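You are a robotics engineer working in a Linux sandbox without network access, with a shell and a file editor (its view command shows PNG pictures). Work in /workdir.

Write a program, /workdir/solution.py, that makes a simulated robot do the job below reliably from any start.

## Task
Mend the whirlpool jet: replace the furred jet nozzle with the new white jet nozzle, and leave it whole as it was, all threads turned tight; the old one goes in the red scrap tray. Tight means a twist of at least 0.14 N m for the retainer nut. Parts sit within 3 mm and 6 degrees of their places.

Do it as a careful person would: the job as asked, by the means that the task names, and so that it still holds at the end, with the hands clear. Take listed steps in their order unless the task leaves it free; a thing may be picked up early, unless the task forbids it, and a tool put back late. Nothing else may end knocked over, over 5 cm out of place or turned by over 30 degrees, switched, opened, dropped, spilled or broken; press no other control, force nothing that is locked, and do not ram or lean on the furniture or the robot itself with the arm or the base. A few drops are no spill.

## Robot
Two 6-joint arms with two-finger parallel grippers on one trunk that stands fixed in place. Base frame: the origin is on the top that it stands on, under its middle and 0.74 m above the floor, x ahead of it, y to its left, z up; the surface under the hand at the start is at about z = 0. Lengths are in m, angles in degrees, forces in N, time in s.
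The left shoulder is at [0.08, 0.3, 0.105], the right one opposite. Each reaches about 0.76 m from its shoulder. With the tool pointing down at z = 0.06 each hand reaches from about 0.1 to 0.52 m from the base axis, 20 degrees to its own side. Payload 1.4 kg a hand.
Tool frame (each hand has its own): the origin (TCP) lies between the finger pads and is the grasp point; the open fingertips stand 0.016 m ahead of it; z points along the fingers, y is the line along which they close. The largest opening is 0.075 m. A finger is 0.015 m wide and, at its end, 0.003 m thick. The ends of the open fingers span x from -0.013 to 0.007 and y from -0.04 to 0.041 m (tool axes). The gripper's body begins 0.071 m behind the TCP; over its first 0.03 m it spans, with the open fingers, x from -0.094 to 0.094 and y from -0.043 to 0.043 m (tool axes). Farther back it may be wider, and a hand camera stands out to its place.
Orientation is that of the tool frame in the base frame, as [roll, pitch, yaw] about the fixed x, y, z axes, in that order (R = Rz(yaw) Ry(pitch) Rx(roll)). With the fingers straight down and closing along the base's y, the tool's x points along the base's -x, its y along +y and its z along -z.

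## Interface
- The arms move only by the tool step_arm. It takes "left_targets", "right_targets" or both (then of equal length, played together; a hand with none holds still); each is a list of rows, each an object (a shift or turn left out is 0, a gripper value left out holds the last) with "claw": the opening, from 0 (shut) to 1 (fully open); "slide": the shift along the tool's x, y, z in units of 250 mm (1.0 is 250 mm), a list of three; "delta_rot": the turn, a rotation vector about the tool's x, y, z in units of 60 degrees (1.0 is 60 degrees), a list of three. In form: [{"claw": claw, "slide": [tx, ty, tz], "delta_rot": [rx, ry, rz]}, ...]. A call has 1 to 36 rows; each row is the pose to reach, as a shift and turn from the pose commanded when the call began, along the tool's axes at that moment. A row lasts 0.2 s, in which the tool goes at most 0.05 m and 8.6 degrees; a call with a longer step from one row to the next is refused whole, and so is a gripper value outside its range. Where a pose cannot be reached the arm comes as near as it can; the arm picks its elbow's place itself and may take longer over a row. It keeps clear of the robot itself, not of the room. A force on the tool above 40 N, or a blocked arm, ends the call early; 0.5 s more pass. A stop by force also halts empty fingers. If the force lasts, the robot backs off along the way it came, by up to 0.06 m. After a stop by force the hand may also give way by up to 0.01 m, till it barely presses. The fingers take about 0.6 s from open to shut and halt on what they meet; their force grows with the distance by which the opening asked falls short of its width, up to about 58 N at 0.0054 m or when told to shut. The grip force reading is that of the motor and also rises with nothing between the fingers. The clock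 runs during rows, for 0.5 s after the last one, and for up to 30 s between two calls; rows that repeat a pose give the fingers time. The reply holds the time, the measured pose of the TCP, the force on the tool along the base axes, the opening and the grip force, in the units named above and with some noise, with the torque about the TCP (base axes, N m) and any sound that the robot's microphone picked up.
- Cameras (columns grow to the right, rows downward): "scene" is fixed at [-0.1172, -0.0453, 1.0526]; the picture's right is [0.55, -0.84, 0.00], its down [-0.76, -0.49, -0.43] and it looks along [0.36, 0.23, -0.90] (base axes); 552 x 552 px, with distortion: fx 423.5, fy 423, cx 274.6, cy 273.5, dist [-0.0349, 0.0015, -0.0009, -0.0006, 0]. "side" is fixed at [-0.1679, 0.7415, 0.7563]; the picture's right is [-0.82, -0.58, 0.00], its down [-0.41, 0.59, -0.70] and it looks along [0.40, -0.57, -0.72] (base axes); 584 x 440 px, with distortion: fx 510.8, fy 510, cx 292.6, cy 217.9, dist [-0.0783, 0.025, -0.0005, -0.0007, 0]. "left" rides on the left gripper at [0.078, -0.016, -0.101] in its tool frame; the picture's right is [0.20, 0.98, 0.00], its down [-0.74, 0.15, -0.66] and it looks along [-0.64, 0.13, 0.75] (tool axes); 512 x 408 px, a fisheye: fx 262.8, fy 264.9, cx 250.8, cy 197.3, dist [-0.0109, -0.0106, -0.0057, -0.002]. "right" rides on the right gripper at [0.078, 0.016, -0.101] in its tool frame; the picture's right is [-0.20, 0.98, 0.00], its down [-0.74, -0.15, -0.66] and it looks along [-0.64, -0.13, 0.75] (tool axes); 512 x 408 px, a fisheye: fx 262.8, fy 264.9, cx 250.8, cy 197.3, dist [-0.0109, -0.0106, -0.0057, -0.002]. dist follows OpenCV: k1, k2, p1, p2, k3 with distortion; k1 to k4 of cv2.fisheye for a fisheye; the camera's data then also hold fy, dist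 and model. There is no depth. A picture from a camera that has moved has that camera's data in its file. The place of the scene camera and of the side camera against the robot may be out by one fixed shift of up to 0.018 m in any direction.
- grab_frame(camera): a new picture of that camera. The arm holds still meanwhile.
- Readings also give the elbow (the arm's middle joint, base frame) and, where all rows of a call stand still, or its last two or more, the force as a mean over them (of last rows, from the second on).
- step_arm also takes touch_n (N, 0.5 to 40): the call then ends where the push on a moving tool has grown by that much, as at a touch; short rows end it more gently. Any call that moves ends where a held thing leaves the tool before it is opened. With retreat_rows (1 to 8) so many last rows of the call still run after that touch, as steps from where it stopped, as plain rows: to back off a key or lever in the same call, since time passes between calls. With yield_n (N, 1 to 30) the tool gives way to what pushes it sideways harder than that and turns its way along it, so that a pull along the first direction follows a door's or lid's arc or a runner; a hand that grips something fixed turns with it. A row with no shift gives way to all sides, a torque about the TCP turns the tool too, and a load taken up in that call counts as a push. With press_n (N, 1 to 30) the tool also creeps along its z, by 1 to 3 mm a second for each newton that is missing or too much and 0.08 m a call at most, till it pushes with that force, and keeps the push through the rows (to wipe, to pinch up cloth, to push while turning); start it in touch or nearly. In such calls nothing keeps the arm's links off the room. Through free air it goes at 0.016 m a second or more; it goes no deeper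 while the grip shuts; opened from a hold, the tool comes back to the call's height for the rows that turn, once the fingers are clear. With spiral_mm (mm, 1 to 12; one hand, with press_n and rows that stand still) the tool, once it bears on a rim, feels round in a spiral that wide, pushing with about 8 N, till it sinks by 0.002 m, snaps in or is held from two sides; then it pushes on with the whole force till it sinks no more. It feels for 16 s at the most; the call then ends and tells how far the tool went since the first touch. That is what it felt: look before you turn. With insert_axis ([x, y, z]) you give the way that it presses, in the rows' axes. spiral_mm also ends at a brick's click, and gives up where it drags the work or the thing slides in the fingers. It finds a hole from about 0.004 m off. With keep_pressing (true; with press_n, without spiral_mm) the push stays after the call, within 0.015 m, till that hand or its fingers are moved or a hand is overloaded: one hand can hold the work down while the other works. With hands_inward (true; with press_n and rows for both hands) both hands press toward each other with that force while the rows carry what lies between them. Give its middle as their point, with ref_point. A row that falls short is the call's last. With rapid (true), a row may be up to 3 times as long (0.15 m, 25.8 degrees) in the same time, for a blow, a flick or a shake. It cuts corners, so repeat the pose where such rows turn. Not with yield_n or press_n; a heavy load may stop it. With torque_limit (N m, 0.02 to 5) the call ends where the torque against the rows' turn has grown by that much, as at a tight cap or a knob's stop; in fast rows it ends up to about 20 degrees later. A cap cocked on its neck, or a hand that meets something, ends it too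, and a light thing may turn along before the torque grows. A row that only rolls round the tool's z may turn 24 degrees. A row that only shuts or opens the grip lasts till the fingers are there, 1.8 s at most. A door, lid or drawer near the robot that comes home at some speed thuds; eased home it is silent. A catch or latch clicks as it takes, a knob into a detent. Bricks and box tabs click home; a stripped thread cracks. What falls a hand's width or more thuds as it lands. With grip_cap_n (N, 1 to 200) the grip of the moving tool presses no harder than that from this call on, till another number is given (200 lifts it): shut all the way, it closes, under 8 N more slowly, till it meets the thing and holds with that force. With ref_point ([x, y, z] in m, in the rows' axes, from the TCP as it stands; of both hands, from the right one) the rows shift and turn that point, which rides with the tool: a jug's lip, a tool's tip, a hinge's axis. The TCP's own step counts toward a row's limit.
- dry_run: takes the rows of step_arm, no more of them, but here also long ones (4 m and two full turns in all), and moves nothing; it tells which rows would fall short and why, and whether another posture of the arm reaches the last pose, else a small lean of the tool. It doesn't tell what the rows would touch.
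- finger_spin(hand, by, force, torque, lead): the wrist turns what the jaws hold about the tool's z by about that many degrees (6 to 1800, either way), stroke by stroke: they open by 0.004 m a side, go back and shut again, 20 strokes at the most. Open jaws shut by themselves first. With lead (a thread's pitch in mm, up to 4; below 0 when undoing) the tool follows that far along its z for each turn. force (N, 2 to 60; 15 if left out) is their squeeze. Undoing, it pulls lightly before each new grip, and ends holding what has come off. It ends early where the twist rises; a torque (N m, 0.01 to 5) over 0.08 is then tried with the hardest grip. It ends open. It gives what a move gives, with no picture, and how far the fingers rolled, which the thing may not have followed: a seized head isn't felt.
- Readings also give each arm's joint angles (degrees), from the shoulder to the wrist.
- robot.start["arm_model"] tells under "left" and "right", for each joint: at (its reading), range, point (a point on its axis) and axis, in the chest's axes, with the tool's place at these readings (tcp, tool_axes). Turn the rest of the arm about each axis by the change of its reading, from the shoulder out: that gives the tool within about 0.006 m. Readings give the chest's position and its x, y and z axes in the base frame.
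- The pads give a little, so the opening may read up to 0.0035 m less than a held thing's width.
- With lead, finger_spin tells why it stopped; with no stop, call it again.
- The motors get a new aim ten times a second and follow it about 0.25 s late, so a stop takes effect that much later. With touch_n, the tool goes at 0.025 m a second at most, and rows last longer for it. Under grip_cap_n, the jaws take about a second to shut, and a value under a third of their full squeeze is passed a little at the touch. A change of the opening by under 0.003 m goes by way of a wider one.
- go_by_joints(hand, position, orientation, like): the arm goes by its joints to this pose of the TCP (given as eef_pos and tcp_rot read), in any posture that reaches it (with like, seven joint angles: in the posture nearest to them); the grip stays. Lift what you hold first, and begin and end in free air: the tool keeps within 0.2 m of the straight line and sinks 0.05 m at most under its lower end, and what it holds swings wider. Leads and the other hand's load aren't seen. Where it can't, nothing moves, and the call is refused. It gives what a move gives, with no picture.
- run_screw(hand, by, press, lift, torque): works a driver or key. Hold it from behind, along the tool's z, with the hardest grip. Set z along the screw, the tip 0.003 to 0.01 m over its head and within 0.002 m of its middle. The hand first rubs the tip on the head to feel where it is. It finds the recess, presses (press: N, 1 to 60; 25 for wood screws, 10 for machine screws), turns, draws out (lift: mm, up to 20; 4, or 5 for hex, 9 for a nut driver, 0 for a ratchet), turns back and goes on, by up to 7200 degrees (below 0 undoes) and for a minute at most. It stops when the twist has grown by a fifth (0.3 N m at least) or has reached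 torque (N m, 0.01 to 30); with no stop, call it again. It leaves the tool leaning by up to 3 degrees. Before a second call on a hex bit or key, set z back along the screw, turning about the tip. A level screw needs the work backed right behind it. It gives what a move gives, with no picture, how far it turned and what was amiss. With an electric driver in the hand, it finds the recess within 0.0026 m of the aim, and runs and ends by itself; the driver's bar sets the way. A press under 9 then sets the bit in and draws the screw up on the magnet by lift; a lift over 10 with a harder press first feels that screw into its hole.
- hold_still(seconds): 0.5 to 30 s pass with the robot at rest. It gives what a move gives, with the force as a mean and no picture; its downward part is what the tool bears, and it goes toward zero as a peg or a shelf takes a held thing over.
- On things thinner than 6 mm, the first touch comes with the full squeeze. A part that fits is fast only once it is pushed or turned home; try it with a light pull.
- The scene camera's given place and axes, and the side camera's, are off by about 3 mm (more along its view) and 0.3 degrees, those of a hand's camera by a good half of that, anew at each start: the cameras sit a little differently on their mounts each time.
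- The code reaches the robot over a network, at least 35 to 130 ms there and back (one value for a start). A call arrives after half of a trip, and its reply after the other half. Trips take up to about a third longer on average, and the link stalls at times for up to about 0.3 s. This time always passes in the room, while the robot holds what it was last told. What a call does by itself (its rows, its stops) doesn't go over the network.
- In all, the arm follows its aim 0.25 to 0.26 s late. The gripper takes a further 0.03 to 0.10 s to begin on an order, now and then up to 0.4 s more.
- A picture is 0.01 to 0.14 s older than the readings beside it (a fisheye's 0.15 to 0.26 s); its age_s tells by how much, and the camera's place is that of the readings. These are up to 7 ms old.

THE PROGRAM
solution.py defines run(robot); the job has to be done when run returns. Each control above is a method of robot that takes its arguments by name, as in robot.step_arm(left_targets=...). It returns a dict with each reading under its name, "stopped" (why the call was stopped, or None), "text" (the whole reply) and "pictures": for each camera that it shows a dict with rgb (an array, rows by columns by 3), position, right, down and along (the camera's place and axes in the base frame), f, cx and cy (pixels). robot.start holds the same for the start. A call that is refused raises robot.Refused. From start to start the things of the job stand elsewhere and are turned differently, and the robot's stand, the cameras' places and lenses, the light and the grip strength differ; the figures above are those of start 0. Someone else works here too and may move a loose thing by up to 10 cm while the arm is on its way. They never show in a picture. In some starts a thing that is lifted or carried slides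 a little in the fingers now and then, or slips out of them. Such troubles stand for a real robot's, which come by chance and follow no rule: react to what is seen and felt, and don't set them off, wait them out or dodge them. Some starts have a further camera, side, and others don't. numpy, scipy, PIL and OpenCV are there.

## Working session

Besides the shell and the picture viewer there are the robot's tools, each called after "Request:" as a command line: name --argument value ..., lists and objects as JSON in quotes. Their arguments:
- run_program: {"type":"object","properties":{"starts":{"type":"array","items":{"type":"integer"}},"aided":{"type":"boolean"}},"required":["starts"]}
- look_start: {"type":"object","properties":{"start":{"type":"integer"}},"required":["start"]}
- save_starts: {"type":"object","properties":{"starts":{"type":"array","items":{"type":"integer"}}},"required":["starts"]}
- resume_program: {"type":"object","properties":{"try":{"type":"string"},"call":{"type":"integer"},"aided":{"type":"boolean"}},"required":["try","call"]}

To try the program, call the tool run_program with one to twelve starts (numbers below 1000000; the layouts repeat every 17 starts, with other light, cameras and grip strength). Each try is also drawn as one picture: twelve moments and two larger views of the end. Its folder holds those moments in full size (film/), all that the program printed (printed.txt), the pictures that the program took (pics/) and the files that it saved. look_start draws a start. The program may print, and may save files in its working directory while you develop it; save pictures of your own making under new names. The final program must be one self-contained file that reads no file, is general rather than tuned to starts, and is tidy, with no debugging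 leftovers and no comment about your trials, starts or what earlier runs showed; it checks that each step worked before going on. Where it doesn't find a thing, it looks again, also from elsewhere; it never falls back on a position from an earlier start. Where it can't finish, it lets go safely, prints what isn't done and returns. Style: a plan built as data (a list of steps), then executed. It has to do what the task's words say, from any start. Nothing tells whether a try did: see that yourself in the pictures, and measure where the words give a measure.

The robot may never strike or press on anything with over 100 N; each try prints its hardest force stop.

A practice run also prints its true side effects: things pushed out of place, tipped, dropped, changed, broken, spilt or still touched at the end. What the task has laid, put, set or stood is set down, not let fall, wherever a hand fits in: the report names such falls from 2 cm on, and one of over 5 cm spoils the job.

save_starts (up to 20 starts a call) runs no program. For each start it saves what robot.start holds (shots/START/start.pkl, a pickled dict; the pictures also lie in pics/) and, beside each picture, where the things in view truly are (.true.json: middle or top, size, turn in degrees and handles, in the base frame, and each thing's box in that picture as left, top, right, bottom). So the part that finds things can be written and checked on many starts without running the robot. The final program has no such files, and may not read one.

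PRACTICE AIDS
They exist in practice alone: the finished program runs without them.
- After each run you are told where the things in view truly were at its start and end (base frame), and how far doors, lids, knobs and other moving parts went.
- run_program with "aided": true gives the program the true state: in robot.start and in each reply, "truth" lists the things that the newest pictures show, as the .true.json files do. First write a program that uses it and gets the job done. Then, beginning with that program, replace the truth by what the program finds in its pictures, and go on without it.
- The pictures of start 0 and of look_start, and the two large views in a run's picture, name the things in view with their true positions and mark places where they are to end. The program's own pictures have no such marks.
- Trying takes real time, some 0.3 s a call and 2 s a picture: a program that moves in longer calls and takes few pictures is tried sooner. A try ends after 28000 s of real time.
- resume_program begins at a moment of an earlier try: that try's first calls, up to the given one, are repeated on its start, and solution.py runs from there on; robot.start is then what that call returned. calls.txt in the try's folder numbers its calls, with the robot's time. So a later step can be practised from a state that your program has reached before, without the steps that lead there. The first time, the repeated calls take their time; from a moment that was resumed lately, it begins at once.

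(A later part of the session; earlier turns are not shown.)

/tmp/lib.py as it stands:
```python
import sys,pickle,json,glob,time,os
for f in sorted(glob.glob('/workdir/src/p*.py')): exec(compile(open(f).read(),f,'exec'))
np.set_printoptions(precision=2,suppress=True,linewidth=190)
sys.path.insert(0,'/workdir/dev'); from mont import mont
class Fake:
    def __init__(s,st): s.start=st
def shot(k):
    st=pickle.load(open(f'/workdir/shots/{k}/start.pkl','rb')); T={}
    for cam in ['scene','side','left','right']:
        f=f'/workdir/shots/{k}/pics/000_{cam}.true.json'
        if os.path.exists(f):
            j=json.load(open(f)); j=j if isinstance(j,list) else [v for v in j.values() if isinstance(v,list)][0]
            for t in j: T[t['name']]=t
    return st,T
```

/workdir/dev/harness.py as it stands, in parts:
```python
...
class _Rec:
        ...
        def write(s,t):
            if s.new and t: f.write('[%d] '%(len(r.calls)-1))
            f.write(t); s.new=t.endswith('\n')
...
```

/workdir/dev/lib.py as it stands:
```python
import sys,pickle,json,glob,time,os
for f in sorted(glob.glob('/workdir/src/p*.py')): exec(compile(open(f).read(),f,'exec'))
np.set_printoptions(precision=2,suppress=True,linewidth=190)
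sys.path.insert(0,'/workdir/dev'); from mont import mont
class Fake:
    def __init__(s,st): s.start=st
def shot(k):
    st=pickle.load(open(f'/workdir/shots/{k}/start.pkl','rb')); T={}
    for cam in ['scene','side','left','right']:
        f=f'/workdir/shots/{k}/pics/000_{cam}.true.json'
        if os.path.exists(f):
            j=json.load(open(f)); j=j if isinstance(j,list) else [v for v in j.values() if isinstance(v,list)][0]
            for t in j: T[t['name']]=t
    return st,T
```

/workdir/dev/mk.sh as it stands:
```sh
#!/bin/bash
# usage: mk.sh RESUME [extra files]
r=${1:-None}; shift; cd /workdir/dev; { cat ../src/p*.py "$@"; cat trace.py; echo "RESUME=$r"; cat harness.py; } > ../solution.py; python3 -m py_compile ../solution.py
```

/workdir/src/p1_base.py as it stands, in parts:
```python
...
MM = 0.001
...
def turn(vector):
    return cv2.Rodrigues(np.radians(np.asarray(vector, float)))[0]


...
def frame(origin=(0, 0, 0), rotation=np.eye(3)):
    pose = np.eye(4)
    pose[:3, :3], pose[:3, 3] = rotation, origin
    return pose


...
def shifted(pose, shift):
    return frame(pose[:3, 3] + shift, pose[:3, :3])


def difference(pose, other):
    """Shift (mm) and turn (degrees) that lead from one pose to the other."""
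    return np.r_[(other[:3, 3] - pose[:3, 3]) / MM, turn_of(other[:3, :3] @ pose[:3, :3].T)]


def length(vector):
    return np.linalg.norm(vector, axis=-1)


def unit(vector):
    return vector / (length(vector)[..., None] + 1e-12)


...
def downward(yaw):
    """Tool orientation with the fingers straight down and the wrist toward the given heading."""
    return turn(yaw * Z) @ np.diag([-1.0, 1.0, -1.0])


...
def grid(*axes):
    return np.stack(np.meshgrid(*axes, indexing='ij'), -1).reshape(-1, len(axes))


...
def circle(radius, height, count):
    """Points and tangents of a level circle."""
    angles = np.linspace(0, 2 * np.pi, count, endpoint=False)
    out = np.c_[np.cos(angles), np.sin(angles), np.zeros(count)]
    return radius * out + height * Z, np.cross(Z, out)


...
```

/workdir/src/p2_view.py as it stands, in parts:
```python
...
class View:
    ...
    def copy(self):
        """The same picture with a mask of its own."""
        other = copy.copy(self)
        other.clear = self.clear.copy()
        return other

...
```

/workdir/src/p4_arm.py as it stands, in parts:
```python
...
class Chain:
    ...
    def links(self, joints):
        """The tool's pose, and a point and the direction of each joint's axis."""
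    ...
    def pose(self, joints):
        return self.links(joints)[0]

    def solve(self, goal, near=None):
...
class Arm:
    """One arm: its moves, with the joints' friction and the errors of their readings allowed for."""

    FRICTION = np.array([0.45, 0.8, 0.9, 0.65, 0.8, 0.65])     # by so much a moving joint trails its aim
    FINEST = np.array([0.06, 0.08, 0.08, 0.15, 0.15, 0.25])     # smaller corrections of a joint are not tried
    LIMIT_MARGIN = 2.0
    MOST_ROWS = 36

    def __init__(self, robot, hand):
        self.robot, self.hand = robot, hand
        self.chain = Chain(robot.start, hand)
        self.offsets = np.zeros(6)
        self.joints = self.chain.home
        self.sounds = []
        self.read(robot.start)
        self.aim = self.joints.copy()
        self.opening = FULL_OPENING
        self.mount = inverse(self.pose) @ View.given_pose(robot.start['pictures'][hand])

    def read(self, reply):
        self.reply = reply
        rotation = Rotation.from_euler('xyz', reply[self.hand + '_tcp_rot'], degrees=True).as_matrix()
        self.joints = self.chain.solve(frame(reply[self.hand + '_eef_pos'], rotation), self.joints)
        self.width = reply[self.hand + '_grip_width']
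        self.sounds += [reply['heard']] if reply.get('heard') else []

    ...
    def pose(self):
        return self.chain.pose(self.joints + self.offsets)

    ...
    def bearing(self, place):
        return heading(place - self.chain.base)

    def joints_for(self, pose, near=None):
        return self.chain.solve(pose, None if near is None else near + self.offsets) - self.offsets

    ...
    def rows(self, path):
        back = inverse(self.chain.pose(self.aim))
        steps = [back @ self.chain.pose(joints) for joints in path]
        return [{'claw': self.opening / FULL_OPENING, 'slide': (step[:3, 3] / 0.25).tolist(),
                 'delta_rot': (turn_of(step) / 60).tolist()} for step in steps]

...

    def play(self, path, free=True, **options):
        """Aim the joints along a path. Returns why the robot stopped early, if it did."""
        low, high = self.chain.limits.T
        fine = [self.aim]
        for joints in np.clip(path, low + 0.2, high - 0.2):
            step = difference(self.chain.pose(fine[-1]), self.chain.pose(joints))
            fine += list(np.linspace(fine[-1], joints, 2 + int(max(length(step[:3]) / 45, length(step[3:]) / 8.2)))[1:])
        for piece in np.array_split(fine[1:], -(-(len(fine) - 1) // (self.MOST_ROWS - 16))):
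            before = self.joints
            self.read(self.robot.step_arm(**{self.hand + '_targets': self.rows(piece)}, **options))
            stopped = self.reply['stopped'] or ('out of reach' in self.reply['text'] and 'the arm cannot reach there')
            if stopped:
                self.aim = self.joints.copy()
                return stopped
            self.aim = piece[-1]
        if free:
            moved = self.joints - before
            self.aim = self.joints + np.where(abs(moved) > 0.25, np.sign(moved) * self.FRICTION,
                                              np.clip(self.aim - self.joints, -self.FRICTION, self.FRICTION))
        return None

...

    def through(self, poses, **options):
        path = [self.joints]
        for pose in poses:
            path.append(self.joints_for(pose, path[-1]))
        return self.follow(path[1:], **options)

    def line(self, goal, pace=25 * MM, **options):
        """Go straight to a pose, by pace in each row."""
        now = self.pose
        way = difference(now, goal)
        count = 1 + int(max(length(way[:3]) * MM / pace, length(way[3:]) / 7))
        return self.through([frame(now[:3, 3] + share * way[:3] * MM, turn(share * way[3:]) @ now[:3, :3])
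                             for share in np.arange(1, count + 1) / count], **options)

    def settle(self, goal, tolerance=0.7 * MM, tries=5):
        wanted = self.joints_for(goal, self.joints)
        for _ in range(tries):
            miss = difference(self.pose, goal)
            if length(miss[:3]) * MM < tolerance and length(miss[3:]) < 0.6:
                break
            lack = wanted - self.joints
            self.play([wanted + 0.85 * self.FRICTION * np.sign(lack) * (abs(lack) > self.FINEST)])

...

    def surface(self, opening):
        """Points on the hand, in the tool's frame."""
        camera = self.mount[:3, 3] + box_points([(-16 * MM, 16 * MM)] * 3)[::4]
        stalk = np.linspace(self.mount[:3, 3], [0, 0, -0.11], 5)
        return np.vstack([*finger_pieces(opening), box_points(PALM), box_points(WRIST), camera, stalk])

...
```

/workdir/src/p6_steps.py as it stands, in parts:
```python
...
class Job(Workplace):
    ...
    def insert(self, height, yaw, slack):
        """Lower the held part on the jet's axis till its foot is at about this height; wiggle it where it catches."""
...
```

View /workdir/v/a.png

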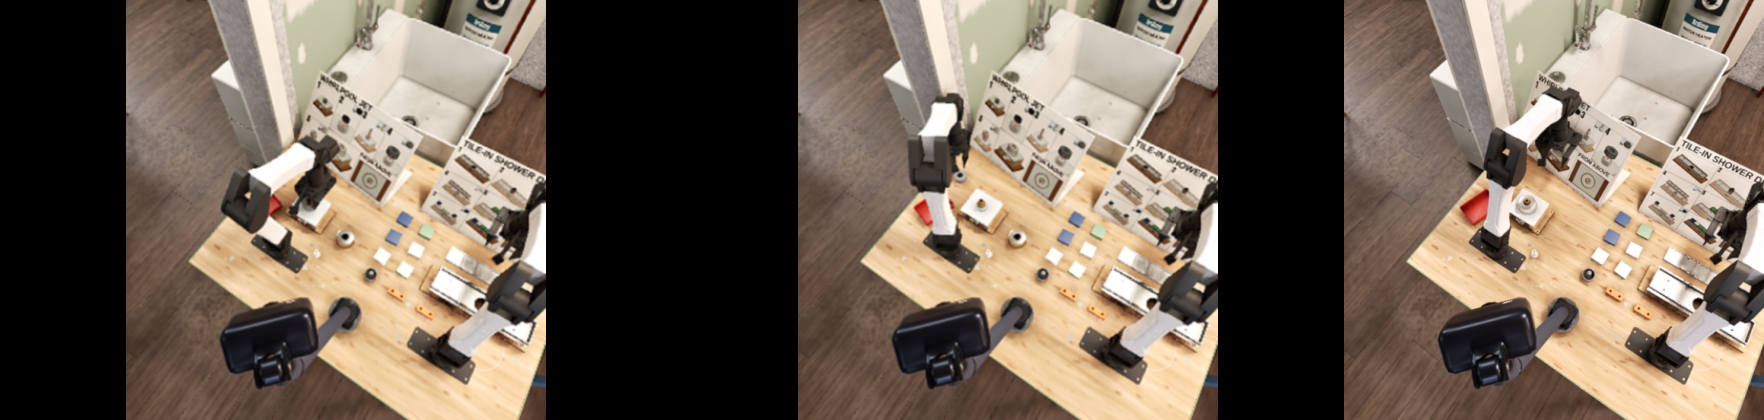

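```bash
cd /workdir; cat > dev/moves.py <<'E'
# extract moves with the exactly tracked commanded pose
exec(open('/workdir/dev/lib.py').read())
out={}
for f in sorted(glob.glob('/workdir/runs/%s_*/calls.pkl'%sys.argv[1])):
    c=pickle.load(open(f,'rb')); arm=Arm(Fake(c[0][2]),'left'); ch=arm.chain
    cmd=ch.pose(arm.joints); qc=arm.joints.copy(); R=[]; seg=0
    for i,(n,kw,o) in enumerate(c):
        if n!='step_arm': continue
        q0=arm.joints; arm.read(o); path=[]; qq=qc; 
        for r in kw['left_targets'][-3:]:
            p=cmd@frame(np.array(r['slide'])*.25,turn(np.array(r['delta_rot'])*60)); qq=ch.solve(p,arm.joints); path.append(qq)
        stop=bool(o['stopped']) or 'out of reach' in o['text']
        P,pts,ax=ch.links(arm.joints); J=np.r_[np.cross(ax,P[:3,3]-pts).T,ax.T]
        W=np.r_[o['left_force'],o['left_torque']]; Wm=np.r_[o.get('left_mean force',o['left_force']),o['left_torque']]
        R.append(dict(i=i,seg=seg,q0=q0,q=arm.joints,c0=qc,c=qq,stop=stop,tau=J.T@W,taum=J.T@Wm,mean='left_mean force' in o,n=len(kw['left_targets']),w=o['left_grip_width'],ff=o['left_finger_force'],P=P,pts=pts,ax=ax,t=o['t']))
        cmd,qc=p,qq
        if stop: cmd=ch.pose(arm.joints); qc=arm.joints.copy(); seg+=1
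    out[f.split('/')[-2]]=R
pickle.dump(out,open('/workdir/dev/moves.pkl','wb'))
E
python3 dev/moves.py 013; cat > /tmp/a.py <<'E'
import pickle,numpy as np,matplotlib; matplotlib.use('Agg'); import matplotlib.pyplot as plt
M=pickle.load(open('/workdir/dev/moves.pkl','rb'))
fig,A=plt.subplots(4,6,figsize=(17,10))
for k,name in enumerate(['013_start9','013_start10']):
    R=[r for r in M[name] if r['seg']==0 and not r['stop']]
    lag=np.array([r['c']-r['q'] for r in R]); tau=np.array([r['taum'] for r in R]); dq=np.array([r['q']-r['q0'] for r in R]); free=np.array([r['ff']<12 for r in R])
    for j in range(6):
        A[2*k,j].scatter(tau[:,j],lag[:,j],s=6,c=np.arange(len(R))); A[2*k,j].set_title('tau vs lag j%d'%(j+1)); A[2*k,j].set_ylim(-3,3);A[2*k,j].grid()
        A[2*k+1,j].scatter(np.arcsinh(dq[:,j]/.2),lag[:,j],s=6,c=np.where(free,'b','r')); A[2*k+1,j].set_ylim(-3,3);A[2*k+1,j].grid()
plt.tight_layout(); plt.savefig('/workdir/v/a.png',dpi=80)
E
python3 /tmp/a.py
```

```text
Traceback (most recent call last):
  File "/tmp/a.py", line 1, in <module>
    import pickle,numpy as np,matplotlib; matplotlib.use('Agg'); import matplotlib.pyplot as plt
    ^^^^^^^^^^^^^^^^^^^^^^^^^^^^^^^^^^^^
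ModuleNotFoundError: No module named 'matplotlib'
```

View /workdir/v/a.png

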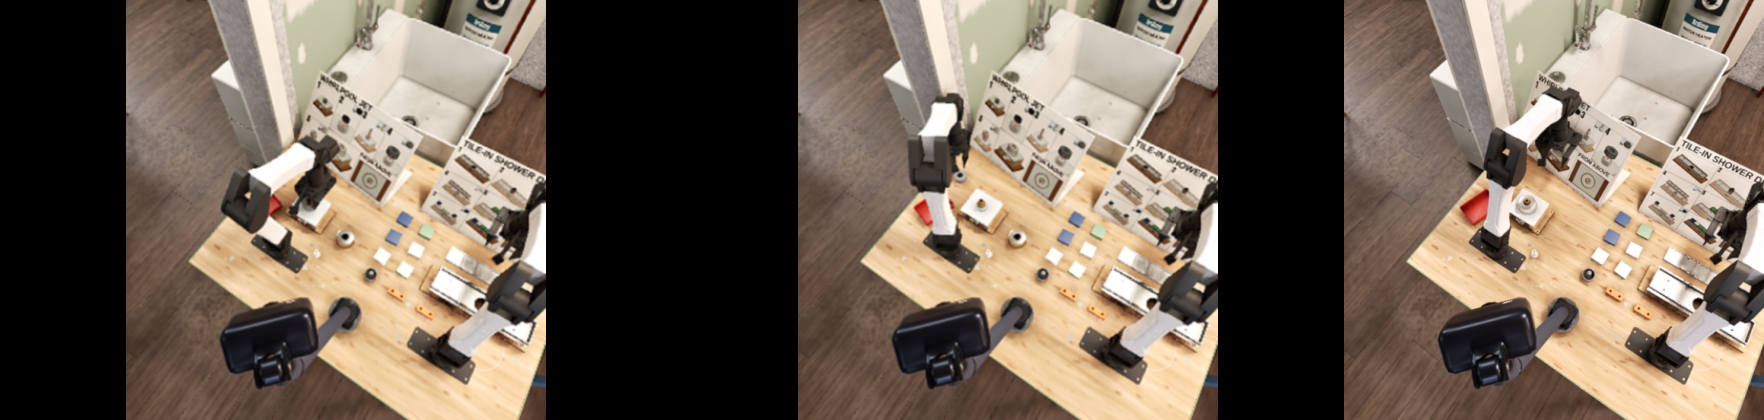

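```bash
cd /workdir; cat > dev/plot.py <<'E'
import numpy as np,cv2
def panel(x,y,title='',col=None,ylim=None,W=240,H=200):
    m=np.full((H,W,3),255,np.uint8); x=np.asarray(x,float); y=np.asarray(y,float)
    x0,x1=np.percentile(x,[1,99]); p=(x1-x0)*.1+1e-9; x0-=p;x1+=p; y0,y1=ylim or (y.min(),y.max()+1e-9)
    f=lambda a,b:(int((a-x0)/(x1-x0)*W),int(H-(b-y0)/(y1-y0)*H))
    for g in range(int(np.ceil(y0)),int(y1)+1): cv2.line(m,f(x0,g),f(x1,g),(210,210,210) if g else (130,130,130))
    cv2.line(m,f(0,y0),f(0,y1),(130,130,130))
    for i in range(len(x)): cv2.circle(m,f(x[i],y[i]),1,(200,0,0) if col is None else tuple(int(v) for v in col[i]),-1)
    cv2.putText(m,'%s [%.2g,%.2g]'%(title,x0,x1),(3,12),0,.42,(0,0,0)); m[:,-1]=0; m[-1]=0
    return m
def save(rows): cv2.imwrite('/workdir/v/a.png',cv2.vconcat([cv2.hconcat(r) for r in rows]))
E
cat > /tmp/a.py <<'E'
import pickle,sys; sys.path.insert(0,'/workdir/dev'); from plot import *
M=pickle.load(open('/workdir/dev/moves.pkl','rb')); rows=[]
for k,name in enumerate(['013_start9','013_start10']):
    R=[r for r in M[name] if r['seg']==0 and not r['stop']]
    lag=np.array([r['c']-r['q'] for r in R]); tau=np.array([r['taum'] for r in R]); dq=np.array([r['q']-r['q0'] for r in R]); free=np.array([r['ff']<12 for r in R])
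    t=np.linspace(0,1,len(R))[:,None]; col=t*[0,0,255]+(1-t)*[255,0,0]
    rows.append([panel(tau[:,j],lag[:,j],'lag/tau j%d'%(j+1),col,(-3,3)) for j in range(6)])
    rows.append([panel(np.arcsinh(dq[:,j]/.2),lag[:,j],'lag/move',np.where(free[:,None],[200,0,0],[0,0,220]),(-3,3)) for j in range(6)])
save(rows)
E
python3 /tmp/a.py
```

```text
(no output)
```

View /workdir/v/a.png

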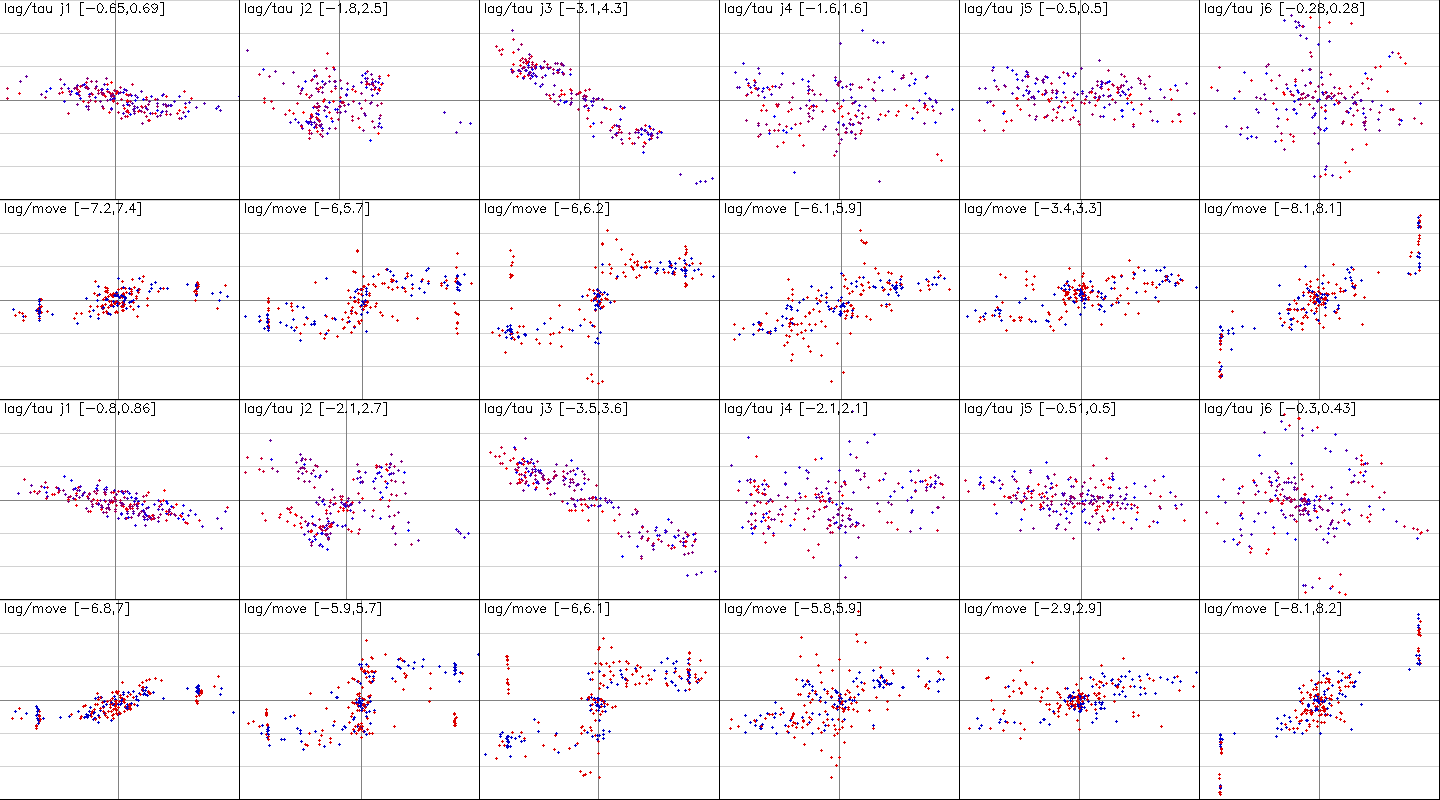

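```bash
cd /workdir; cat > dev/e11.py <<'E'

def run(robot):
    np.set_printoptions(precision=2,suppress=True,linewidth=200,formatter={'float':lambda v:'%5.2f'%v})
    arm=Arm(robot,'left'); ch=arm.chain
    goal=frame([0.27,0.15,0.14],downward(-35))
    q=arm.joints_for(goal)
    arm.play(list(np.linspace(arm.aim,q,14)[1:]),free=False)
    def rep(tag):
        o=arm.reply; print('%-8s t%6.1f'%(tag,o['t']),'lag',arm.aim-arm.joints,'F',np.array(o.get('left_mean force',o['left_force'])))
    rep('arrive')
    for s in (1,2,4,8,16):
        arm.read(robot.hold_still(seconds=s)); rep('hold')
    pat=np.array([1,1,-1,1,1,1.])
    for d in (0.3,-0.6,1.0,-1.5,3.0):
        arm.play([arm.joints+d*pat],free=False); rep('step%.1f'%d)
        for s in (0.5,1,3):
            arm.read(robot.hold_still(seconds=s)); rep('hold')
    for amp,n in ((1.5,8),(1.5,8),(2,12),(2,12),(1,6),(1,6)):
        tgt=arm.joints+np.random.default_rng(n+int(arm.reply['t'])).uniform(-.6,.6,6)
        path=[tgt+amp*(1-k/n)*(-1)**k*pat*[.5,1,1,1,1,1] for k in range(n)]+[tgt]
        arm.play(path,free=False); rep('dither')
    o=robot.grab_frame(camera='left'); print(o['text'],list(o))
E
dev/mk.sh None e11.py
```

```text
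(no output)
```

Request:
run_program --starts '[3]' --aided true

```text
start 3: the program ran to its end; ended at 88 s after 33 calls; force stops 0; side effects: none; picture: runs/014_start3/film.png
truly, at the start (base frame, m): white jet nozzle middle [0.293, 0.019, 0.018], turned -87.0 degrees; retainer nut middle [0.28, 0.137, 0.074], turned -90.0 degrees; chrome trim ring middle [0.28, 0.137, 0.073], turned -90.0 degrees; furred jet nozzle middle [0.28, 0.137, 0.083], turned -90.0 degrees; jet scrap top [0.265, 0.294, 0.004], turned -87.0 degrees; white mosaic tile middle [0.358, -0.238, 0.006], turned -87.0 degrees; green mosaic tile middle [0.438, -0.238, 0.006], turned -88.0 degrees; green mosaic tile middle [0.278, -0.238, 0.006], turned -95.0 degrees; red scrap tray middle [0.265, 0.294, 0.013], turned -87.0 degrees; blue mosaic tile middle [0.358, -0.153, 0.006], turned -86.0 degrees; blue mosaic tile middle [0.438, -0.153, 0.006], turned -92.0 degrees; drain leaflet middle [0.594, -0.393, 0.133], turned -90.0 degrees; jet leaflet middle [0.53, 0.126, 0.133], turned -80.0 degrees; white mosaic tile middle [0.278, -0.153, 0.006], turned -93.0 degrees; drain cover middle [0.41, -0.483, 0.004], turned -90.0 degrees; spacer block middle [0.195, -0.253, 0.007], turned 0.0 degrees
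truly, at the end (base frame, m): white jet nozzle middle [0.293, 0.019, 0.018], turned -87.0 degrees; retainer nut middle [0.28, 0.137, 0.074], turned -90.0 degrees; chrome trim ring middle [0.28, 0.137, 0.073], turned -90.0 degrees; furred jet nozzle middle [0.28, 0.137, 0.083], turned -90.0 degrees; jet scrap top [0.265, 0.294, 0.004], turned -87.0 degrees; white mosaic tile middle [0.358, -0.238, 0.006], turned -87.0 degrees; green mosaic tile middle [0.438, -0.238, 0.006], turned -88.0 degrees; green mosaic tile middle [0.278, -0.238, 0.006], turned -95.0 degrees; blue mosaic tile middle [0.358, -0.153, 0.006], turned -86.0 degrees; blue mosaic tile middle [0.438, -0.153, 0.006], turned -92.0 degrees; red scrap tray middle [0.265, 0.294, 0.013], turned -87.0 degrees; drain leaflet middle [0.594, -0.393, 0.133], turned -90.0 degrees; white mosaic tile middle [0.278, -0.153, 0.006], turned -93.0 degrees; drain cover middle [0.41, -0.483, 0.004], turned -90.0 degrees; spacer block middle [0.195, -0.253, 0.007], turned 0.0 degrees; spacer block middle [0.195, -0.353, 0.007], turned 0.0 degrees
```

```bash
cd /workdir; grep -v "mv t" runs/014_start3/log.txt | cut -c1-260
```

```text
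[1] arrive   t   3.2 lag [ 0.43 -1.66  1.29 -0.63  0.80  0.33] F [ 6.50 -3.30  3.40]
[2] hold     t   4.8 lag [ 0.34 -1.63  1.17 -0.64  0.70  0.34] F [ 5.84 -2.77  2.38]
[3] hold     t   7.4 lag [ 0.32 -1.63  1.17 -0.64  0.70  0.32] F [ 5.49 -2.39  2.42]
[4] hold     t  12.0 lag [ 0.28 -1.57  1.08 -0.60  0.70  0.28] F [ 5.30 -2.32  2.17]
[5] hold     t  20.6 lag [ 0.17 -1.53  1.06 -0.62  0.60  0.27] F [ 4.79 -2.22  1.79]
[6] hold     t  37.2 lag [ 0.10 -1.38  0.83 -0.55  0.60  0.20] F [ 3.99 -1.92  1.42]
[7] step0.3  t  38.0 lag [ 0.24  0.28 -0.32  0.24  0.30  0.34] F [-1.10  2.50 -1.60]
[8] hold     t  39.1 lag [ 0.23  0.18 -0.22  0.14  0.30  0.33] F [-1.15  2.60 -1.21]
[9] hold     t  40.7 lag [ 0.21  0.26 -0.29  0.24  0.30  0.31] F [-1.07  2.36 -1.29]
[10] hold     t  44.3 lag [ 0.18  0.23 -0.24  0.21  0.30  0.28] F [-2.00  2.69 -1.60]
[11] step-0.6 t  45.1 lag [-0.35 -0.65  0.65 -0.61 -0.50 -0.55] F [-0.50 -0.20  0.40]
[12] hold     t  46.1 lag [-0.35 -0.65  0.65 -0.61 -0.50 -0.55] F [-0.39 -0.51  0.09]
[13] hold     t  47.8 lag [-0.35 -0.65  0.65 -0.61 -0.50 -0.55] F [-0.16 -0.39 -0.20]
[14] hold     t  51.5 lag [-0.29 -0.65  0.65 -0.61 -0.40 -0.49] F [ 0.04 -0.29  0.22]
[15] step1.0  t  52.4 lag [ 0.27  0.80 -1.00  0.60  0.72  0.57] F [-5.10  5.40 -4.50]
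[16] hold     t  53.5 lag [ 0.22  0.60 -0.86  0.36  0.72  0.42] F [-4.76  5.23 -4.02]
[17] hold     t  55.1 lag [ 0.14  0.55 -0.78  0.33  0.63  0.34] F [-4.81  4.98 -3.83]
[18] hold     t  58.7 lag [ 0.13  0.55 -0.71  0.36  0.63  0.33] F [-4.62  4.78 -3.72]
[19] step-1.5 t  59.5 lag [-0.65 -1.40  0.78 -0.69 -0.92 -0.95] F [ 5.10 -3.90  2.20]
[20] hold     t  60.6 lag [-0.56 -1.23  0.67 -0.45 -0.73 -0.66] F [ 4.94 -4.84  2.71]
[21] hold     t  62.2 lag [-0.49 -1.22  0.65 -0.44 -0.63 -0.60] F [ 4.57 -5.22  2.64]
[22] hold     t  65.8 lag [-0.44 -1.16  0.56 -0.41 -0.63 -0.64] F [ 4.67 -4.78  2.41]
[23] step3.0  t  66.6 lag [ 0.54  1.18 -1.30  1.11  1.40  1.34] F [-4.70  3.90 -3.40]
[24] hold     t  67.7 lag [ 0.38  0.91 -1.10  0.34  0.77  0.79] F [-4.95  5.19 -3.88]
[25] hold     t  69.3 lag [ 0.36  0.96 -1.10  0.40  0.76  0.77] F [-4.81  4.99 -3.99]
[26] hold     t  72.9 lag [ 0.35  0.90 -1.00  0.37  0.76  0.76] F [-4.56  4.87 -3.58]
[27] dither   t  75.3 lag [ 0.12 -0.60 -0.14 -0.08 -0.00 -0.39] F [-0.20 -0.40 -1.30]
[28] dither   t  77.7 lag [-0.07 -0.56  0.17 -0.23 -0.10 -0.15] F [ 1.10 -1.20  0.40]
[29] dither   t  80.9 lag [ 0.06  0.20  0.06 -0.05 -0.02 -0.05] F [-0.10  0.80  0.50]
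[30] dither   t  84.1 lag [-0.10 -0.54  0.02 -0.16 -0.24  0.01] F [ 2.50 -1.50 -1.00]
[31] dither   t  86.1 lag [-0.04  0.19 -0.04 -0.02  0.13 -0.43] F [-1.00  1.40 -0.20]
[32] dither   t  88.1 lag [ 0.13 -0.47 -0.10 -0.20 -0.36  0.43] F [ 0.90 -0.80 -1.00]
[33] taken ['stopped', 'text', 'taken', 'truth', 'pictures']
```

```bash
cd /workdir; cat > dev/e12.py <<'E'

def run(robot):
    import pickle
    c=pickle.load(open('/workdir/runs/013_start1/calls.pkl','rb'))
    class F: start=c[0][2]
    arm=Arm(F,'left'); arm.robot=robot; arm.read(robot.start); arm.opening=0
    def rep(o):
        arm.read(o)
        print('t',o['t'],o['left_eef_pos'],o['left_tcp_rot'],o['left_force'],[(t['centre'],t['tilt']) for t in o['truth'] if t['name'] in('retainer nut','white jet nozzle')],[l for l in o['text'].split('\n') if not l.startswith(('t:','left_','right_','chest','left joints','right joints'))])
    def go(dx,dy,dz,n=3,**k):
        R=arm.chain.pose(arm.joints)[:3,:3]
        rep(robot.step_arm(left_targets=[{'slide':(R.T@[dx,dy,dz]*MM/.25).tolist()}]*n,**k))
    rep(robot.start)
    go(0,0,0,press_n=6,spiral_mm=5)
    go(0,0,0)
    for dx,dy in((0,3),(-6,-3),(3,-4)):
        go(0,0,16); go(dx,dy,0); go(0,0,-6)
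        go(0,0,0,press_n=6,spiral_mm=5)
E
dev/mk.sh None e12.py
```

```text
(no output)
```

Request:
resume_program --try "013_start1" --call 253 --aided true

```text
start 1: the program ran to its end; ended at 430 s after 14 calls; force stops 0; side effects: jet nut is still touched; picture: runs/015_start1/film.png
truly, at the start (base frame, m): white jet nozzle middle [0.346, 0.023, 0.018], turned 143.0 degrees; retainer nut middle [0.28, 0.137, 0.074], turned -90.0 degrees; chrome trim ring middle [0.28, 0.137, 0.073], turned -90.0 degrees; furred jet nozzle middle [0.28, 0.137, 0.083], turned -90.0 degrees; jet scrap top [0.137, 0.053, 0.004], turned -43.0 degrees; green mosaic tile middle [0.438, -0.238, 0.006], turned -88.0 degrees; white mosaic tile middle [0.358, -0.238, 0.006], turned -87.0 degrees; green mosaic tile middle [0.278, -0.238, 0.006], turned -95.0 degrees; blue mosaic tile middle [0.438, -0.153, 0.006], turned -92.0 degrees; blue mosaic tile middle [0.358, -0.153, 0.006], turned -86.0 degrees; drain leaflet middle [0.594, -0.393, 0.133], turned -90.0 degrees; white mosaic tile middle [0.278, -0.153, 0.006], turned -93.0 degrees; jet leaflet middle [0.537, 0.116, 0.133], turned -99.0 degrees; drain cover middle [0.41, -0.483, 0.004], turned -90.0 degrees; spacer block middle [0.195, -0.253, 0.007], turned 0.0 degrees; spacer block middle [0.195, -0.353, 0.007], turned 0.0 degrees
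truly, at the end (base frame, m): white jet nozzle middle [0.28, 0.137, 0.083], turned 125.0 degrees; retainer nut middle [0.28, 0.137, 0.08], turned -23.0 degrees; chrome trim ring middle [0.341, 0.291, 0.017], turned -55.0 degrees; furred jet nozzle middle [0.135, 0.05, 0.022], turned -126.0 degrees; jet scrap top [0.137, 0.053, 0.004], turned -43.0 degrees; green mosaic tile middle [0.438, -0.238, 0.006], turned -88.0 degrees; white mosaic tile middle [0.358, -0.238, 0.006], turned -87.0 degrees; green mosaic tile middle [0.278, -0.238, 0.006], turned -95.0 degrees; red scrap tray middle [0.137, 0.053, 0.013], turned -43.0 degrees; blue mosaic tile middle [0.438, -0.153, 0.006], turned -92.0 degrees; blue mosaic tile middle [0.358, -0.153, 0.006], turned -86.0 degrees; drain leaflet middle [0.594, -0.393, 0.133], turned -90.0 degrees; white mosaic tile middle [0.278, -0.153, 0.006], turned -93.0 degrees; drain cover middle [0.41, -0.483, 0.004], turned -90.0 degrees; spacer block middle [0.195, -0.253, 0.007], turned 0.0 degrees; spacer block middle [0.195, -0.353, 0.007], turned 0.0 degrees
```

```bash
cd /workdir; cat runs/015*/log.txt | sed 's/, /,/g' | cut -c1-420
```

```text
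[0] t 348.2 [0.2825,0.1359,0.0951] [-179.8,0.3,-121.9] [2.3,-1.0,8.6] [([0.281,0.137,0.083],0),([0.282,0.136,0.087],1)] []
[1] t 365.2 [0.2818,0.1397,0.0879] [-177.2,-3.1,-121.9] [1.0,0.3,1.3] [([0.28,0.137,0.083],0),([0.28,0.137,0.08],0)] ['the left tool went since the first touch: [-0.0015,0.0023,-0.0072]','stopped in row 3 (left hand): it sank and bears again,or is held from two sides; the commanded pose is now the measured one']
[2] t 366.4 [0.2816,0.1393,0.0881] [-177.2,-3.2,-121.9] [0.1,-0.1,-0.6] [([0.28,0.137,0.083],0),([0.28,0.137,0.08],0)] []
[3] t 367.6 [0.2805,0.1391,0.0971] [-177.9,-3.3,-122.0] [0.1,-0.4,-2.9] [([0.28,0.137,0.083],0),([0.279,0.137,0.089],1)] []
[4] t 368.9 [0.2801,0.1407,0.0973] [-178.1,-3.3,-121.8] [0.5,-2.1,-3.0] [([0.28,0.137,0.083],0),([0.278,0.138,0.089],1)] []
[5] t 370.1 [0.2805,0.1406,0.0971] [-178.0,-3.3,-121.8] [1.5,-2.8,1.7] [([0.28,0.137,0.083],0),([0.279,0.138,0.089],1)] []
[6] t 388.9 [0.2812,0.1382,0.0841] [-177.3,-6.1,-125.3] [-5.2,7.0,9.5] [([0.28,0.137,0.083],0),([0.28,0.137,0.08],0)] ['the left tool went since the first touch: [-0.0001,-0.0004,-0.0028]']
[7] t 390.1 [0.2814,0.1379,0.0849] [-178.2,-5.0,-125.6] [-6.3,3.5,-2.2] [([0.28,0.137,0.083],0),([0.28,0.137,0.08],0)] []
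[8] t 391.4 [0.2811,0.1374,0.085] [-178.5,-4.1,-125.3] [-0.1,3.6,2.7] [([0.28,0.137,0.083],0),([0.28,0.137,0.08],0)] []
[9] t 392.6 [0.2811,0.1374,0.0848] [-178.5,-4.0,-125.2] [2.8,2.6,7.2] [([0.28,0.137,0.083],0),([0.28,0.137,0.08],0)] []
[10] t 409.4 [0.281,0.1371,0.0816] [-179.0,-5.2,-126.1] [-4.2,8.1,10.7] [([0.28,0.137,0.083],0),([0.28,0.137,0.08],0)] ['the left tool went since the first touch: [0.0,-0.0002,-0.0025]']
[11] t 410.6 [0.2811,0.137,0.0821] [-179.8,-4.3,-126.2] [-9.1,5.9,-2.3] [([0.28,0.137,0.083],0),([0.28,0.137,0.08],0)] []
[12] t 411.8 [0.2811,0.1366,0.0819] [179.3,-4.1,-126.5] [-10.0,7.0,-1.3] [([0.28,0.137,0.083],0),([0.28,0.137,0.08],0)] []
[13] t 413.0 [0.2808,0.1367,0.0818] [179.3,-4.1,-126.5] [-5.6,6.7,3.9] [([0.28,0.137,0.083],0),([0.28,0.137,0.08],0)] []
[14] t 430.4 [0.2814,0.1372,0.0788] [179.0,-7.0,-127.7] [-1.5,4.0,12.6] [([0.28,0.137,0.083],0),([0.28,0.137,0.08],0)] ['the left tool went since the first touch: [-0.0002,-0.0003,-0.0022]']
```

```bash
cd /workdir; python3 - <<'E'
A='src/p4_arm.py'; s=open(A).read()
a=s.index('    FRICTION = np.array'); b=s.index('    LIMIT_MARGIN')
s=s[:a]+'''    FRICTION = np.array([0.4, 0.9, 0.95, 0.48, 0.65, 0.62])    # by about so much a joint stays short of its aim
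    SLOWNESS = np.array([0, 0, 0, 0.8, 0.8, 0.8])               # by so many rows the wrist trails the other joints
    FINEST = np.array([0.07, 0.1, 0.08, 0.12, 0.12, 0.25])      # smaller corrections of a joint are not tried
    REST = 4                                                    # rows that the joints need to come to rest
'''+s[b:]
s=s.replace('''        self.sounds = []
''','''        self.friction, self.side = self.FRICTION.copy(), np.zeros(6)
        self.sounds = []
''')
a=s.index('    def play(self'); b=s.index('    def through(self')
s=s[:a]+'''    def play(self, path, **options):
        """Aim the joints along a path. Returns why the robot stopped early, if it did."""
        low, high = self.chain.limits.T
        fine = [self.aim]
        for joints in np.clip(path, low + 0.2, high - 0.2):
            step = difference(self.chain.pose(fine[-1]), self.chain.pose(joints))
            fine += list(np.linspace(fine[-1], joints, 2 + int(max(length(step[:3]) / 45, length(step[3:]) / 8.2)))[1:])
        for piece in np.array_split(fine[1:], -(-(len(fine) - 1) // self.MOST_ROWS)):
            self.read(self.robot.step_arm(**{self.hand + '_targets': self.rows(piece)}, **options))
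            stopped = self.reply['stopped'] or ('out of reach' in self.reply['text'] and 'the arm cannot reach there')
            if stopped:
                self.aim, self.side = self.joints.copy(), np.zeros(6)
                return stopped
            self.aim = piece[-1]
        return None

    def follow(self, path, free=True, rest=True, **options):
        """Take the joints along a path, each aimed ahead by what holds it back."""
        before = self.joints
        steps = np.diff([before, *path], axis=0)
        aims = np.array(path) + np.sign(steps) * (abs(steps) * len(path) > self.FINEST) * self.friction
        stopped = self.play([*(aims + steps * self.SLOWNESS), *[aims[-1]] * (self.REST if rest else 1)], **options)
        if free and rest and not stopped:
            self.learn_friction(np.sign(steps[-1]) * ((self.joints - before) * np.sign(steps[-1]) > 0.15))
        else:
            self.side = np.zeros(6)
        return stopped

    def learn_friction(self, side):
        """Joints that have just moved freely to this side show where their aim lies, and after a reversal their friction."""
        error = (self.aim - self.joints) * side - self.friction
        self.friction = np.clip(self.friction + 0.2 * error * (side * self.side < 0), 0.6 * self.FRICTION, 1.5 * self.FRICTION)
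        self.aim = np.where(side != 0, self.joints + side * self.friction, self.aim)
        self.side = np.where(side != 0, side, self.side)

'''+s[b:]
a=s.index('    def settle(self'); b=s.index('    def surface(self')
s=s[:a]+'''    def settle(self, goal, tolerance, tries=3):
        """Correct the tool's pose till it is that close to the goal; its height counts less."""
        wanted = self.joints_for(goal, self.joints)
        for _ in range(tries):
            miss = difference(self.pose, goal)
            if length(miss[:3] * [1, 1, 0.5]) * MM < tolerance and length(miss[3:5]) < 0.6:
                break
            self.follow([wanted])

    def relax(self):
        """Stop pushing on what the hand touches."""
        self.play([self.joints] * 2)

    def set_fingers(self, opening, rows=3, **options):
        self.opening = opening
        self.play([self.aim] * rows, **options)

'''+s[b:]
s=s.replace('MOST_ROWS = 36','MOST_ROWS = 24')
open(A,'w').write(s)
E
cat > dev/e13.py <<'E'

def run(robot):
    np.set_printoptions(precision=2,suppress=True,linewidth=200,formatter={'float':lambda v:'%4.1f'%v})
    arm=Arm(robot,'left'); rng=np.random.default_rng(1)
    def err(g):
        d=difference(g,arm.pose); u=unit((g[:3,3]-arm.chain.base)*[1,1,0]); return '%s'%np.array([d[:3]@u,d[:3]@np.cross(Z,u),d[2]])
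    for p in ([0.27,0.15,0.15],[0.23,0.28,0.15]):
      for yaw in (0,95,0,95):
        g0=frame(p,downward(arm.bearing(np.array(p))+yaw))
        arm.follow(np.linspace(arm.joints,arm.joints_for(g0),16)[1:]); s='arr'+err(g0)
        g=shifted(g0,np.r_[rng.uniform(-4,4,2),-22]*MM); arm.line(g,5*MM); s+=' line'+err(g)
        g=shifted(g,np.r_[rng.uniform(-2,2,2),0]*MM); s+=' set'
        for k in range(3):
            t=arm.reply['t']; arm.settle(g,0.5*MM,1)
            if arm.reply['t']>t: s+=err(g)
        s+=' down'
        for k in range(3):
            g=shifted(g,-4*MM*Z); arm.line(g,1.5*MM); s+=err(g)
        print(s)
    print(arm.friction*10)
E
dev/mk.sh None e13.py
```

```text
(no output)
```

Request:
run_program --starts '[10]' --aided true

```text
start 10: the program ran to its end; ended at 134 s after 56 calls; force stops 0; side effects: none; picture: runs/016_start10/film.png
truly, at the start (base frame, m): white jet nozzle middle [0.193, 0.018, 0.018], turned -137.0 degrees; retainer nut middle [0.28, 0.137, 0.074], turned -90.0 degrees; chrome trim ring middle [0.28, 0.137, 0.073], turned -90.0 degrees; furred jet nozzle middle [0.28, 0.137, 0.083], turned -90.0 degrees; jet scrap top [0.241, 0.311, 0.004], turned -95.0 degrees; white mosaic tile middle [0.358, -0.238, 0.006], turned -87.0 degrees; green mosaic tile middle [0.438, -0.238, 0.006], turned -88.0 degrees; green mosaic tile middle [0.278, -0.238, 0.006], turned -95.0 degrees; red scrap tray middle [0.241, 0.311, 0.013], turned -95.0 degrees; blue mosaic tile middle [0.358, -0.153, 0.006], turned -86.0 degrees; blue mosaic tile middle [0.438, -0.153, 0.006], turned -92.0 degrees; drain leaflet middle [0.594, -0.393, 0.133], turned -90.0 degrees; white mosaic tile middle [0.278, -0.153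, 0.006], turned -93.0 degrees; jet leaflet middle [0.557, 0.129, 0.133], turned -99.0 degrees; drain cover middle [0.41, -0.483, 0.004], turned -90.0 degrees; spacer block middle [0.195, -0.253, 0.007], turned 0.0 degrees
truly, at the end (base frame, m): white jet nozzle middle [0.193, 0.018, 0.018], turned -137.0 degrees; retainer nut middle [0.28, 0.137, 0.074], turned -90.0 degrees; chrome trim ring middle [0.28, 0.137, 0.073], turned -90.0 degrees; furred jet nozzle middle [0.28, 0.137, 0.083], turned -90.0 degrees; jet scrap top [0.241, 0.311, 0.004], turned -95.0 degrees; red scrap tray middle [0.241, 0.311, 0.013], turned -95.0 degrees; white mosaic tile middle [0.358, -0.238, 0.006], turned -87.0 degrees; green mosaic tile middle [0.438, -0.238, 0.006], turned -88.0 degrees; green mosaic tile middle [0.278, -0.238, 0.006], turned -95.0 degrees; blue mosaic tile middle [0.358, -0.153, 0.006], turned -86.0 degrees; blue mosaic tile middle [0.438, -0.153, 0.006], turned -92.0 degrees; drain leaflet middle [0.594, -0.393, 0.133], turned -90.0 degrees; white mosaic tile middle [0.278, -0.153, 0.006], turned -93.0 degrees; drain cover middle [0.41, -0.483, 0.004], turned -90.0 degrees; spacer block middle [0.195, -0.253, 0.007], turned 0.0 degrees; spacer block middle [0.195, -0.353, 0.007], turned 0.0 degrees
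```

```bash
cd /workdir; grep -v "mv t" runs/016*/log.txt | cut -c1-260
```

```text
[6] arr[-0.7 -0.4 -0.2] line[ 0.6  1.0 -1.6] set[ 0.1 -0.1 -0.2] down[ 0.3 -0.5  1.1][-0.1  1.6 -3.8][ 0.4 -0.2 -0.9]
[14] arr[ 0.7  0.4 -2.9] line[-0.3 -1.2 -0.0] set[ 0.7  1.6  0.7][-0.4 -1.0 -0.3][ 0.8  1.3 -0.5] down[-0.6 -1.0  0.2][ 1.3  1.4  1.1][-1.0 -0.8 -0.1]
[21] arr[-0.2  1.8  0.6] line[ 1.2 -1.3 -0.2] set[-0.8  0.3 -0.1][-0.1  0.1  0.1] down[-0.0 -0.8  0.5][-0.3 -0.2  0.9][ 0.0 -0.6 -0.6]
[29] arr[-0.4 -0.5 -0.8] line[ 0.4  0.8 -0.0] set[ 0.7 -0.7  0.2][ 0.6  1.1  1.3][ 0.2 -0.4 -1.5] down[ 0.4  0.7  0.4][ 0.1 -0.6 -0.4][-0.4  0.0  1.1]
[36] arr[ 2.3  1.6  0.9] line[-0.9 -1.7 -0.2] set[-0.1  0.7 -0.3][ 0.2  0.4 -0.3] down[-0.1  0.0  0.2][-0.2  0.3 -0.5][ 0.3  0.1  0.2]
[43] arr[-0.1  0.3 -1.7] line[ 1.1 -1.5  2.6] set[-0.7 -1.0 -1.4][ 0.4  0.2  0.3] down[ 0.5  0.1  0.5][-0.9 -0.5 -0.5][ 0.5  1.6 -0.6]
[50] arr[-0.1  0.4 -0.9] line[ 0.5 -0.2  0.8] set[ 0.2 -0.4  0.7][-0.1  0.3  0.8] down[-0.9 -0.2 -0.3][ 0.5  0.1  1.2][-0.5 -0.6 -0.8]
[56] arr[ 0.9  0.5  0.9] line[ 0.2 -0.2  0.3] set[-0.0 -0.0  0.4] down[-0.9  0.9 -0.5][-0.1 -0.1  0.7][-0.3  0.1  0.3]
[56] [ 2.4  5.4  8.6  3.1  3.9  3.9]
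```

```bash
cd /workdir; python3 dev/moves.py 016; cat > /tmp/a.py <<'E'
import pickle,sys; sys.path.insert(0,'/workdir/dev'); from plot import *
np.set_printoptions(precision=2,suppress=True,linewidth=200)
M=pickle.load(open('/workdir/dev/moves.pkl','rb')); R=list(M.values())[0]
for j in (0,2,3,4):
    print('joint',j+1,'(lag before, demand, moved, lag after)')
    print(' '.join('(%.2f %.2f %.2f %.2f)'%(r['c0'][j]-r['q0'][j],r['c'][j]-r['q0'][j],r['q'][j]-r['q0'][j],r['c'][j]-r['q'][j]) for r in R[:26]).replace('0.','.'))
E
python3 /tmp/a.py
```

```text
joint 1 (lag before, demand, moved, lag after)
(.00 35.38 34.97 .41) (.41 -.96 -.60 -.36) (-.36 -.44 -.09 -.35) (-.35 .04 .16 -.11) (-.11 -.82 -.52 -.30) (-.30 .55 .45 .11) (.11 -9.51 -9.16 -.35) (-.35 .40 .39 .00) (.00 -.66 -.39 -.27) (-.27 .41 .40 .01) (.01 -.66 -.45 -.22) (-.22 .52 .51 .01) (.01 -.72 -.48 -.24) (-.24 .46 .36 .10) (.10 9.59 9.22 .37) (.37 1.11 .92 .18) (.18 -.61 -.44 -.17) (-.17 .45 .18 .27) (.27 -.02 .09 -.11) (-.11 -.35 -.13 -.22) (-.22 .02 .08 -.06) (-.06 -1.48 -1.12 -.36) (-.36 -.84 -.62 -.21) (-.21 .58 .50 .08) (.08 -.64 -.44 -.21) (-.21 .47 .30 .17)
joint 3 (lag before, demand, moved, lag after)
(.00 14.54 13.48 1.06) (1.06 6.90 6.25 .65) (.65 .80 .09 .71) (.71 1.61 .81 .80) (.80 1.83 1.14 .69) (.69 1.46 .36 1.10) (1.10 2.61 1.82 .79) (.79 5.80 5.13 .67) (.67 -1.63 -.58 -1.05) (-1.05 .96 .35 .61) (.61 -1.32 -.23 -1.08) (-1.08 1.62 1.06 .57) (.57 1.36 .60 .76) (.76 1.84 1.16 .68) (.68 -18.83 -17.77 -1.06) (-1.06 5.24 4.57 .66) (.66 -1.25 -.14 -1.11) (-1.11 -.25 -.04 -.20) (-.20 1.57 .80 .77) (.77 1.77 .87 .91) (.91 1.91 1.13 .78) (.78 3.48 3.10 .38) (.38 5.63 5.02 .61) (.61 .97 .08 .89) (.89 .89 .25 .63) (.63 -.22 .05 -.27)
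joint 4 (lag before, demand, moved, lag after)
(.00 4.53 4.36 .17) (.17 -6.18 -5.93 -.25) (-.25 .98 .54 .44) (.44 -1.24 -.89 -.35) (-.35 -1.32 -1.01 -.31) (-.31 -1.19 -.51 -.67) (-.67 7.23 6.90 .32) (.32 -5.24 -4.92 -.32) (-.32 .66 .17 .49) (.49 .11 -.04 .16) (.16 .16 -.06 .22) (.22 -1.08 -.72 -.36) (-.36 -1.33 -1.11 -.22) (-.22 -.99 -.59 -.40) (-.40 8.31 7.82 .49) (.49 -5.25 -5.20 -.05) (-.05 .98 .46 .52) (.52 -.28 -.12 -.15) (-.15 -1.06 -.82 -.25) (-.25 -1.27 -.82 -.44) (-.44 -1.54 -1.24 -.31) (-.31 7.85 7.31 .54) (.54 -5.03 -4.82 -.21) (-.21 .19 .16 .03) (.03 -.69 -.31 -.37) (-.37 .39 .11 .28)
joint 5 (lag before, demand, moved, lag after)
(.00 1.36 .51 .85) (.85 1.04 .50 .54) (.54 -1.06 -.30 -.76) (-.76 -.11 .10 -.20) (-.20 -.20 -.09 -.11) (-.11 -.10 .10 -.20) (-.20 -.21 .02 -.22) (-.22 -.89 -.34 -.55) (-.55 .97 .40 .57) (.57 -.85 -.18 -.66) (-.66 -.05 .00 -.05) (-.05 -.04 .10 -.14) (-.14 -.14 -.03 -.11) (-.11 -.11 -.05 -.05) (-.05 -.02 -.02 .00) (.00 -.01 .01 -.02) (-.02 -.02 -.01 -.01) (-.01 -.01 .00 -.01) (-.01 -.02 .00 -.02) (-.02 -.02 -.00 -.02) (-.02 -.02 .00 -.02) (-.02 -.02 .10 -.13) (-.13 -.14 -.10 -.04) (-.04 -.04 .11 -.15) (-.15 -.16 -.05 -.11) (-.11 -.10 -.03 -.07)
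```

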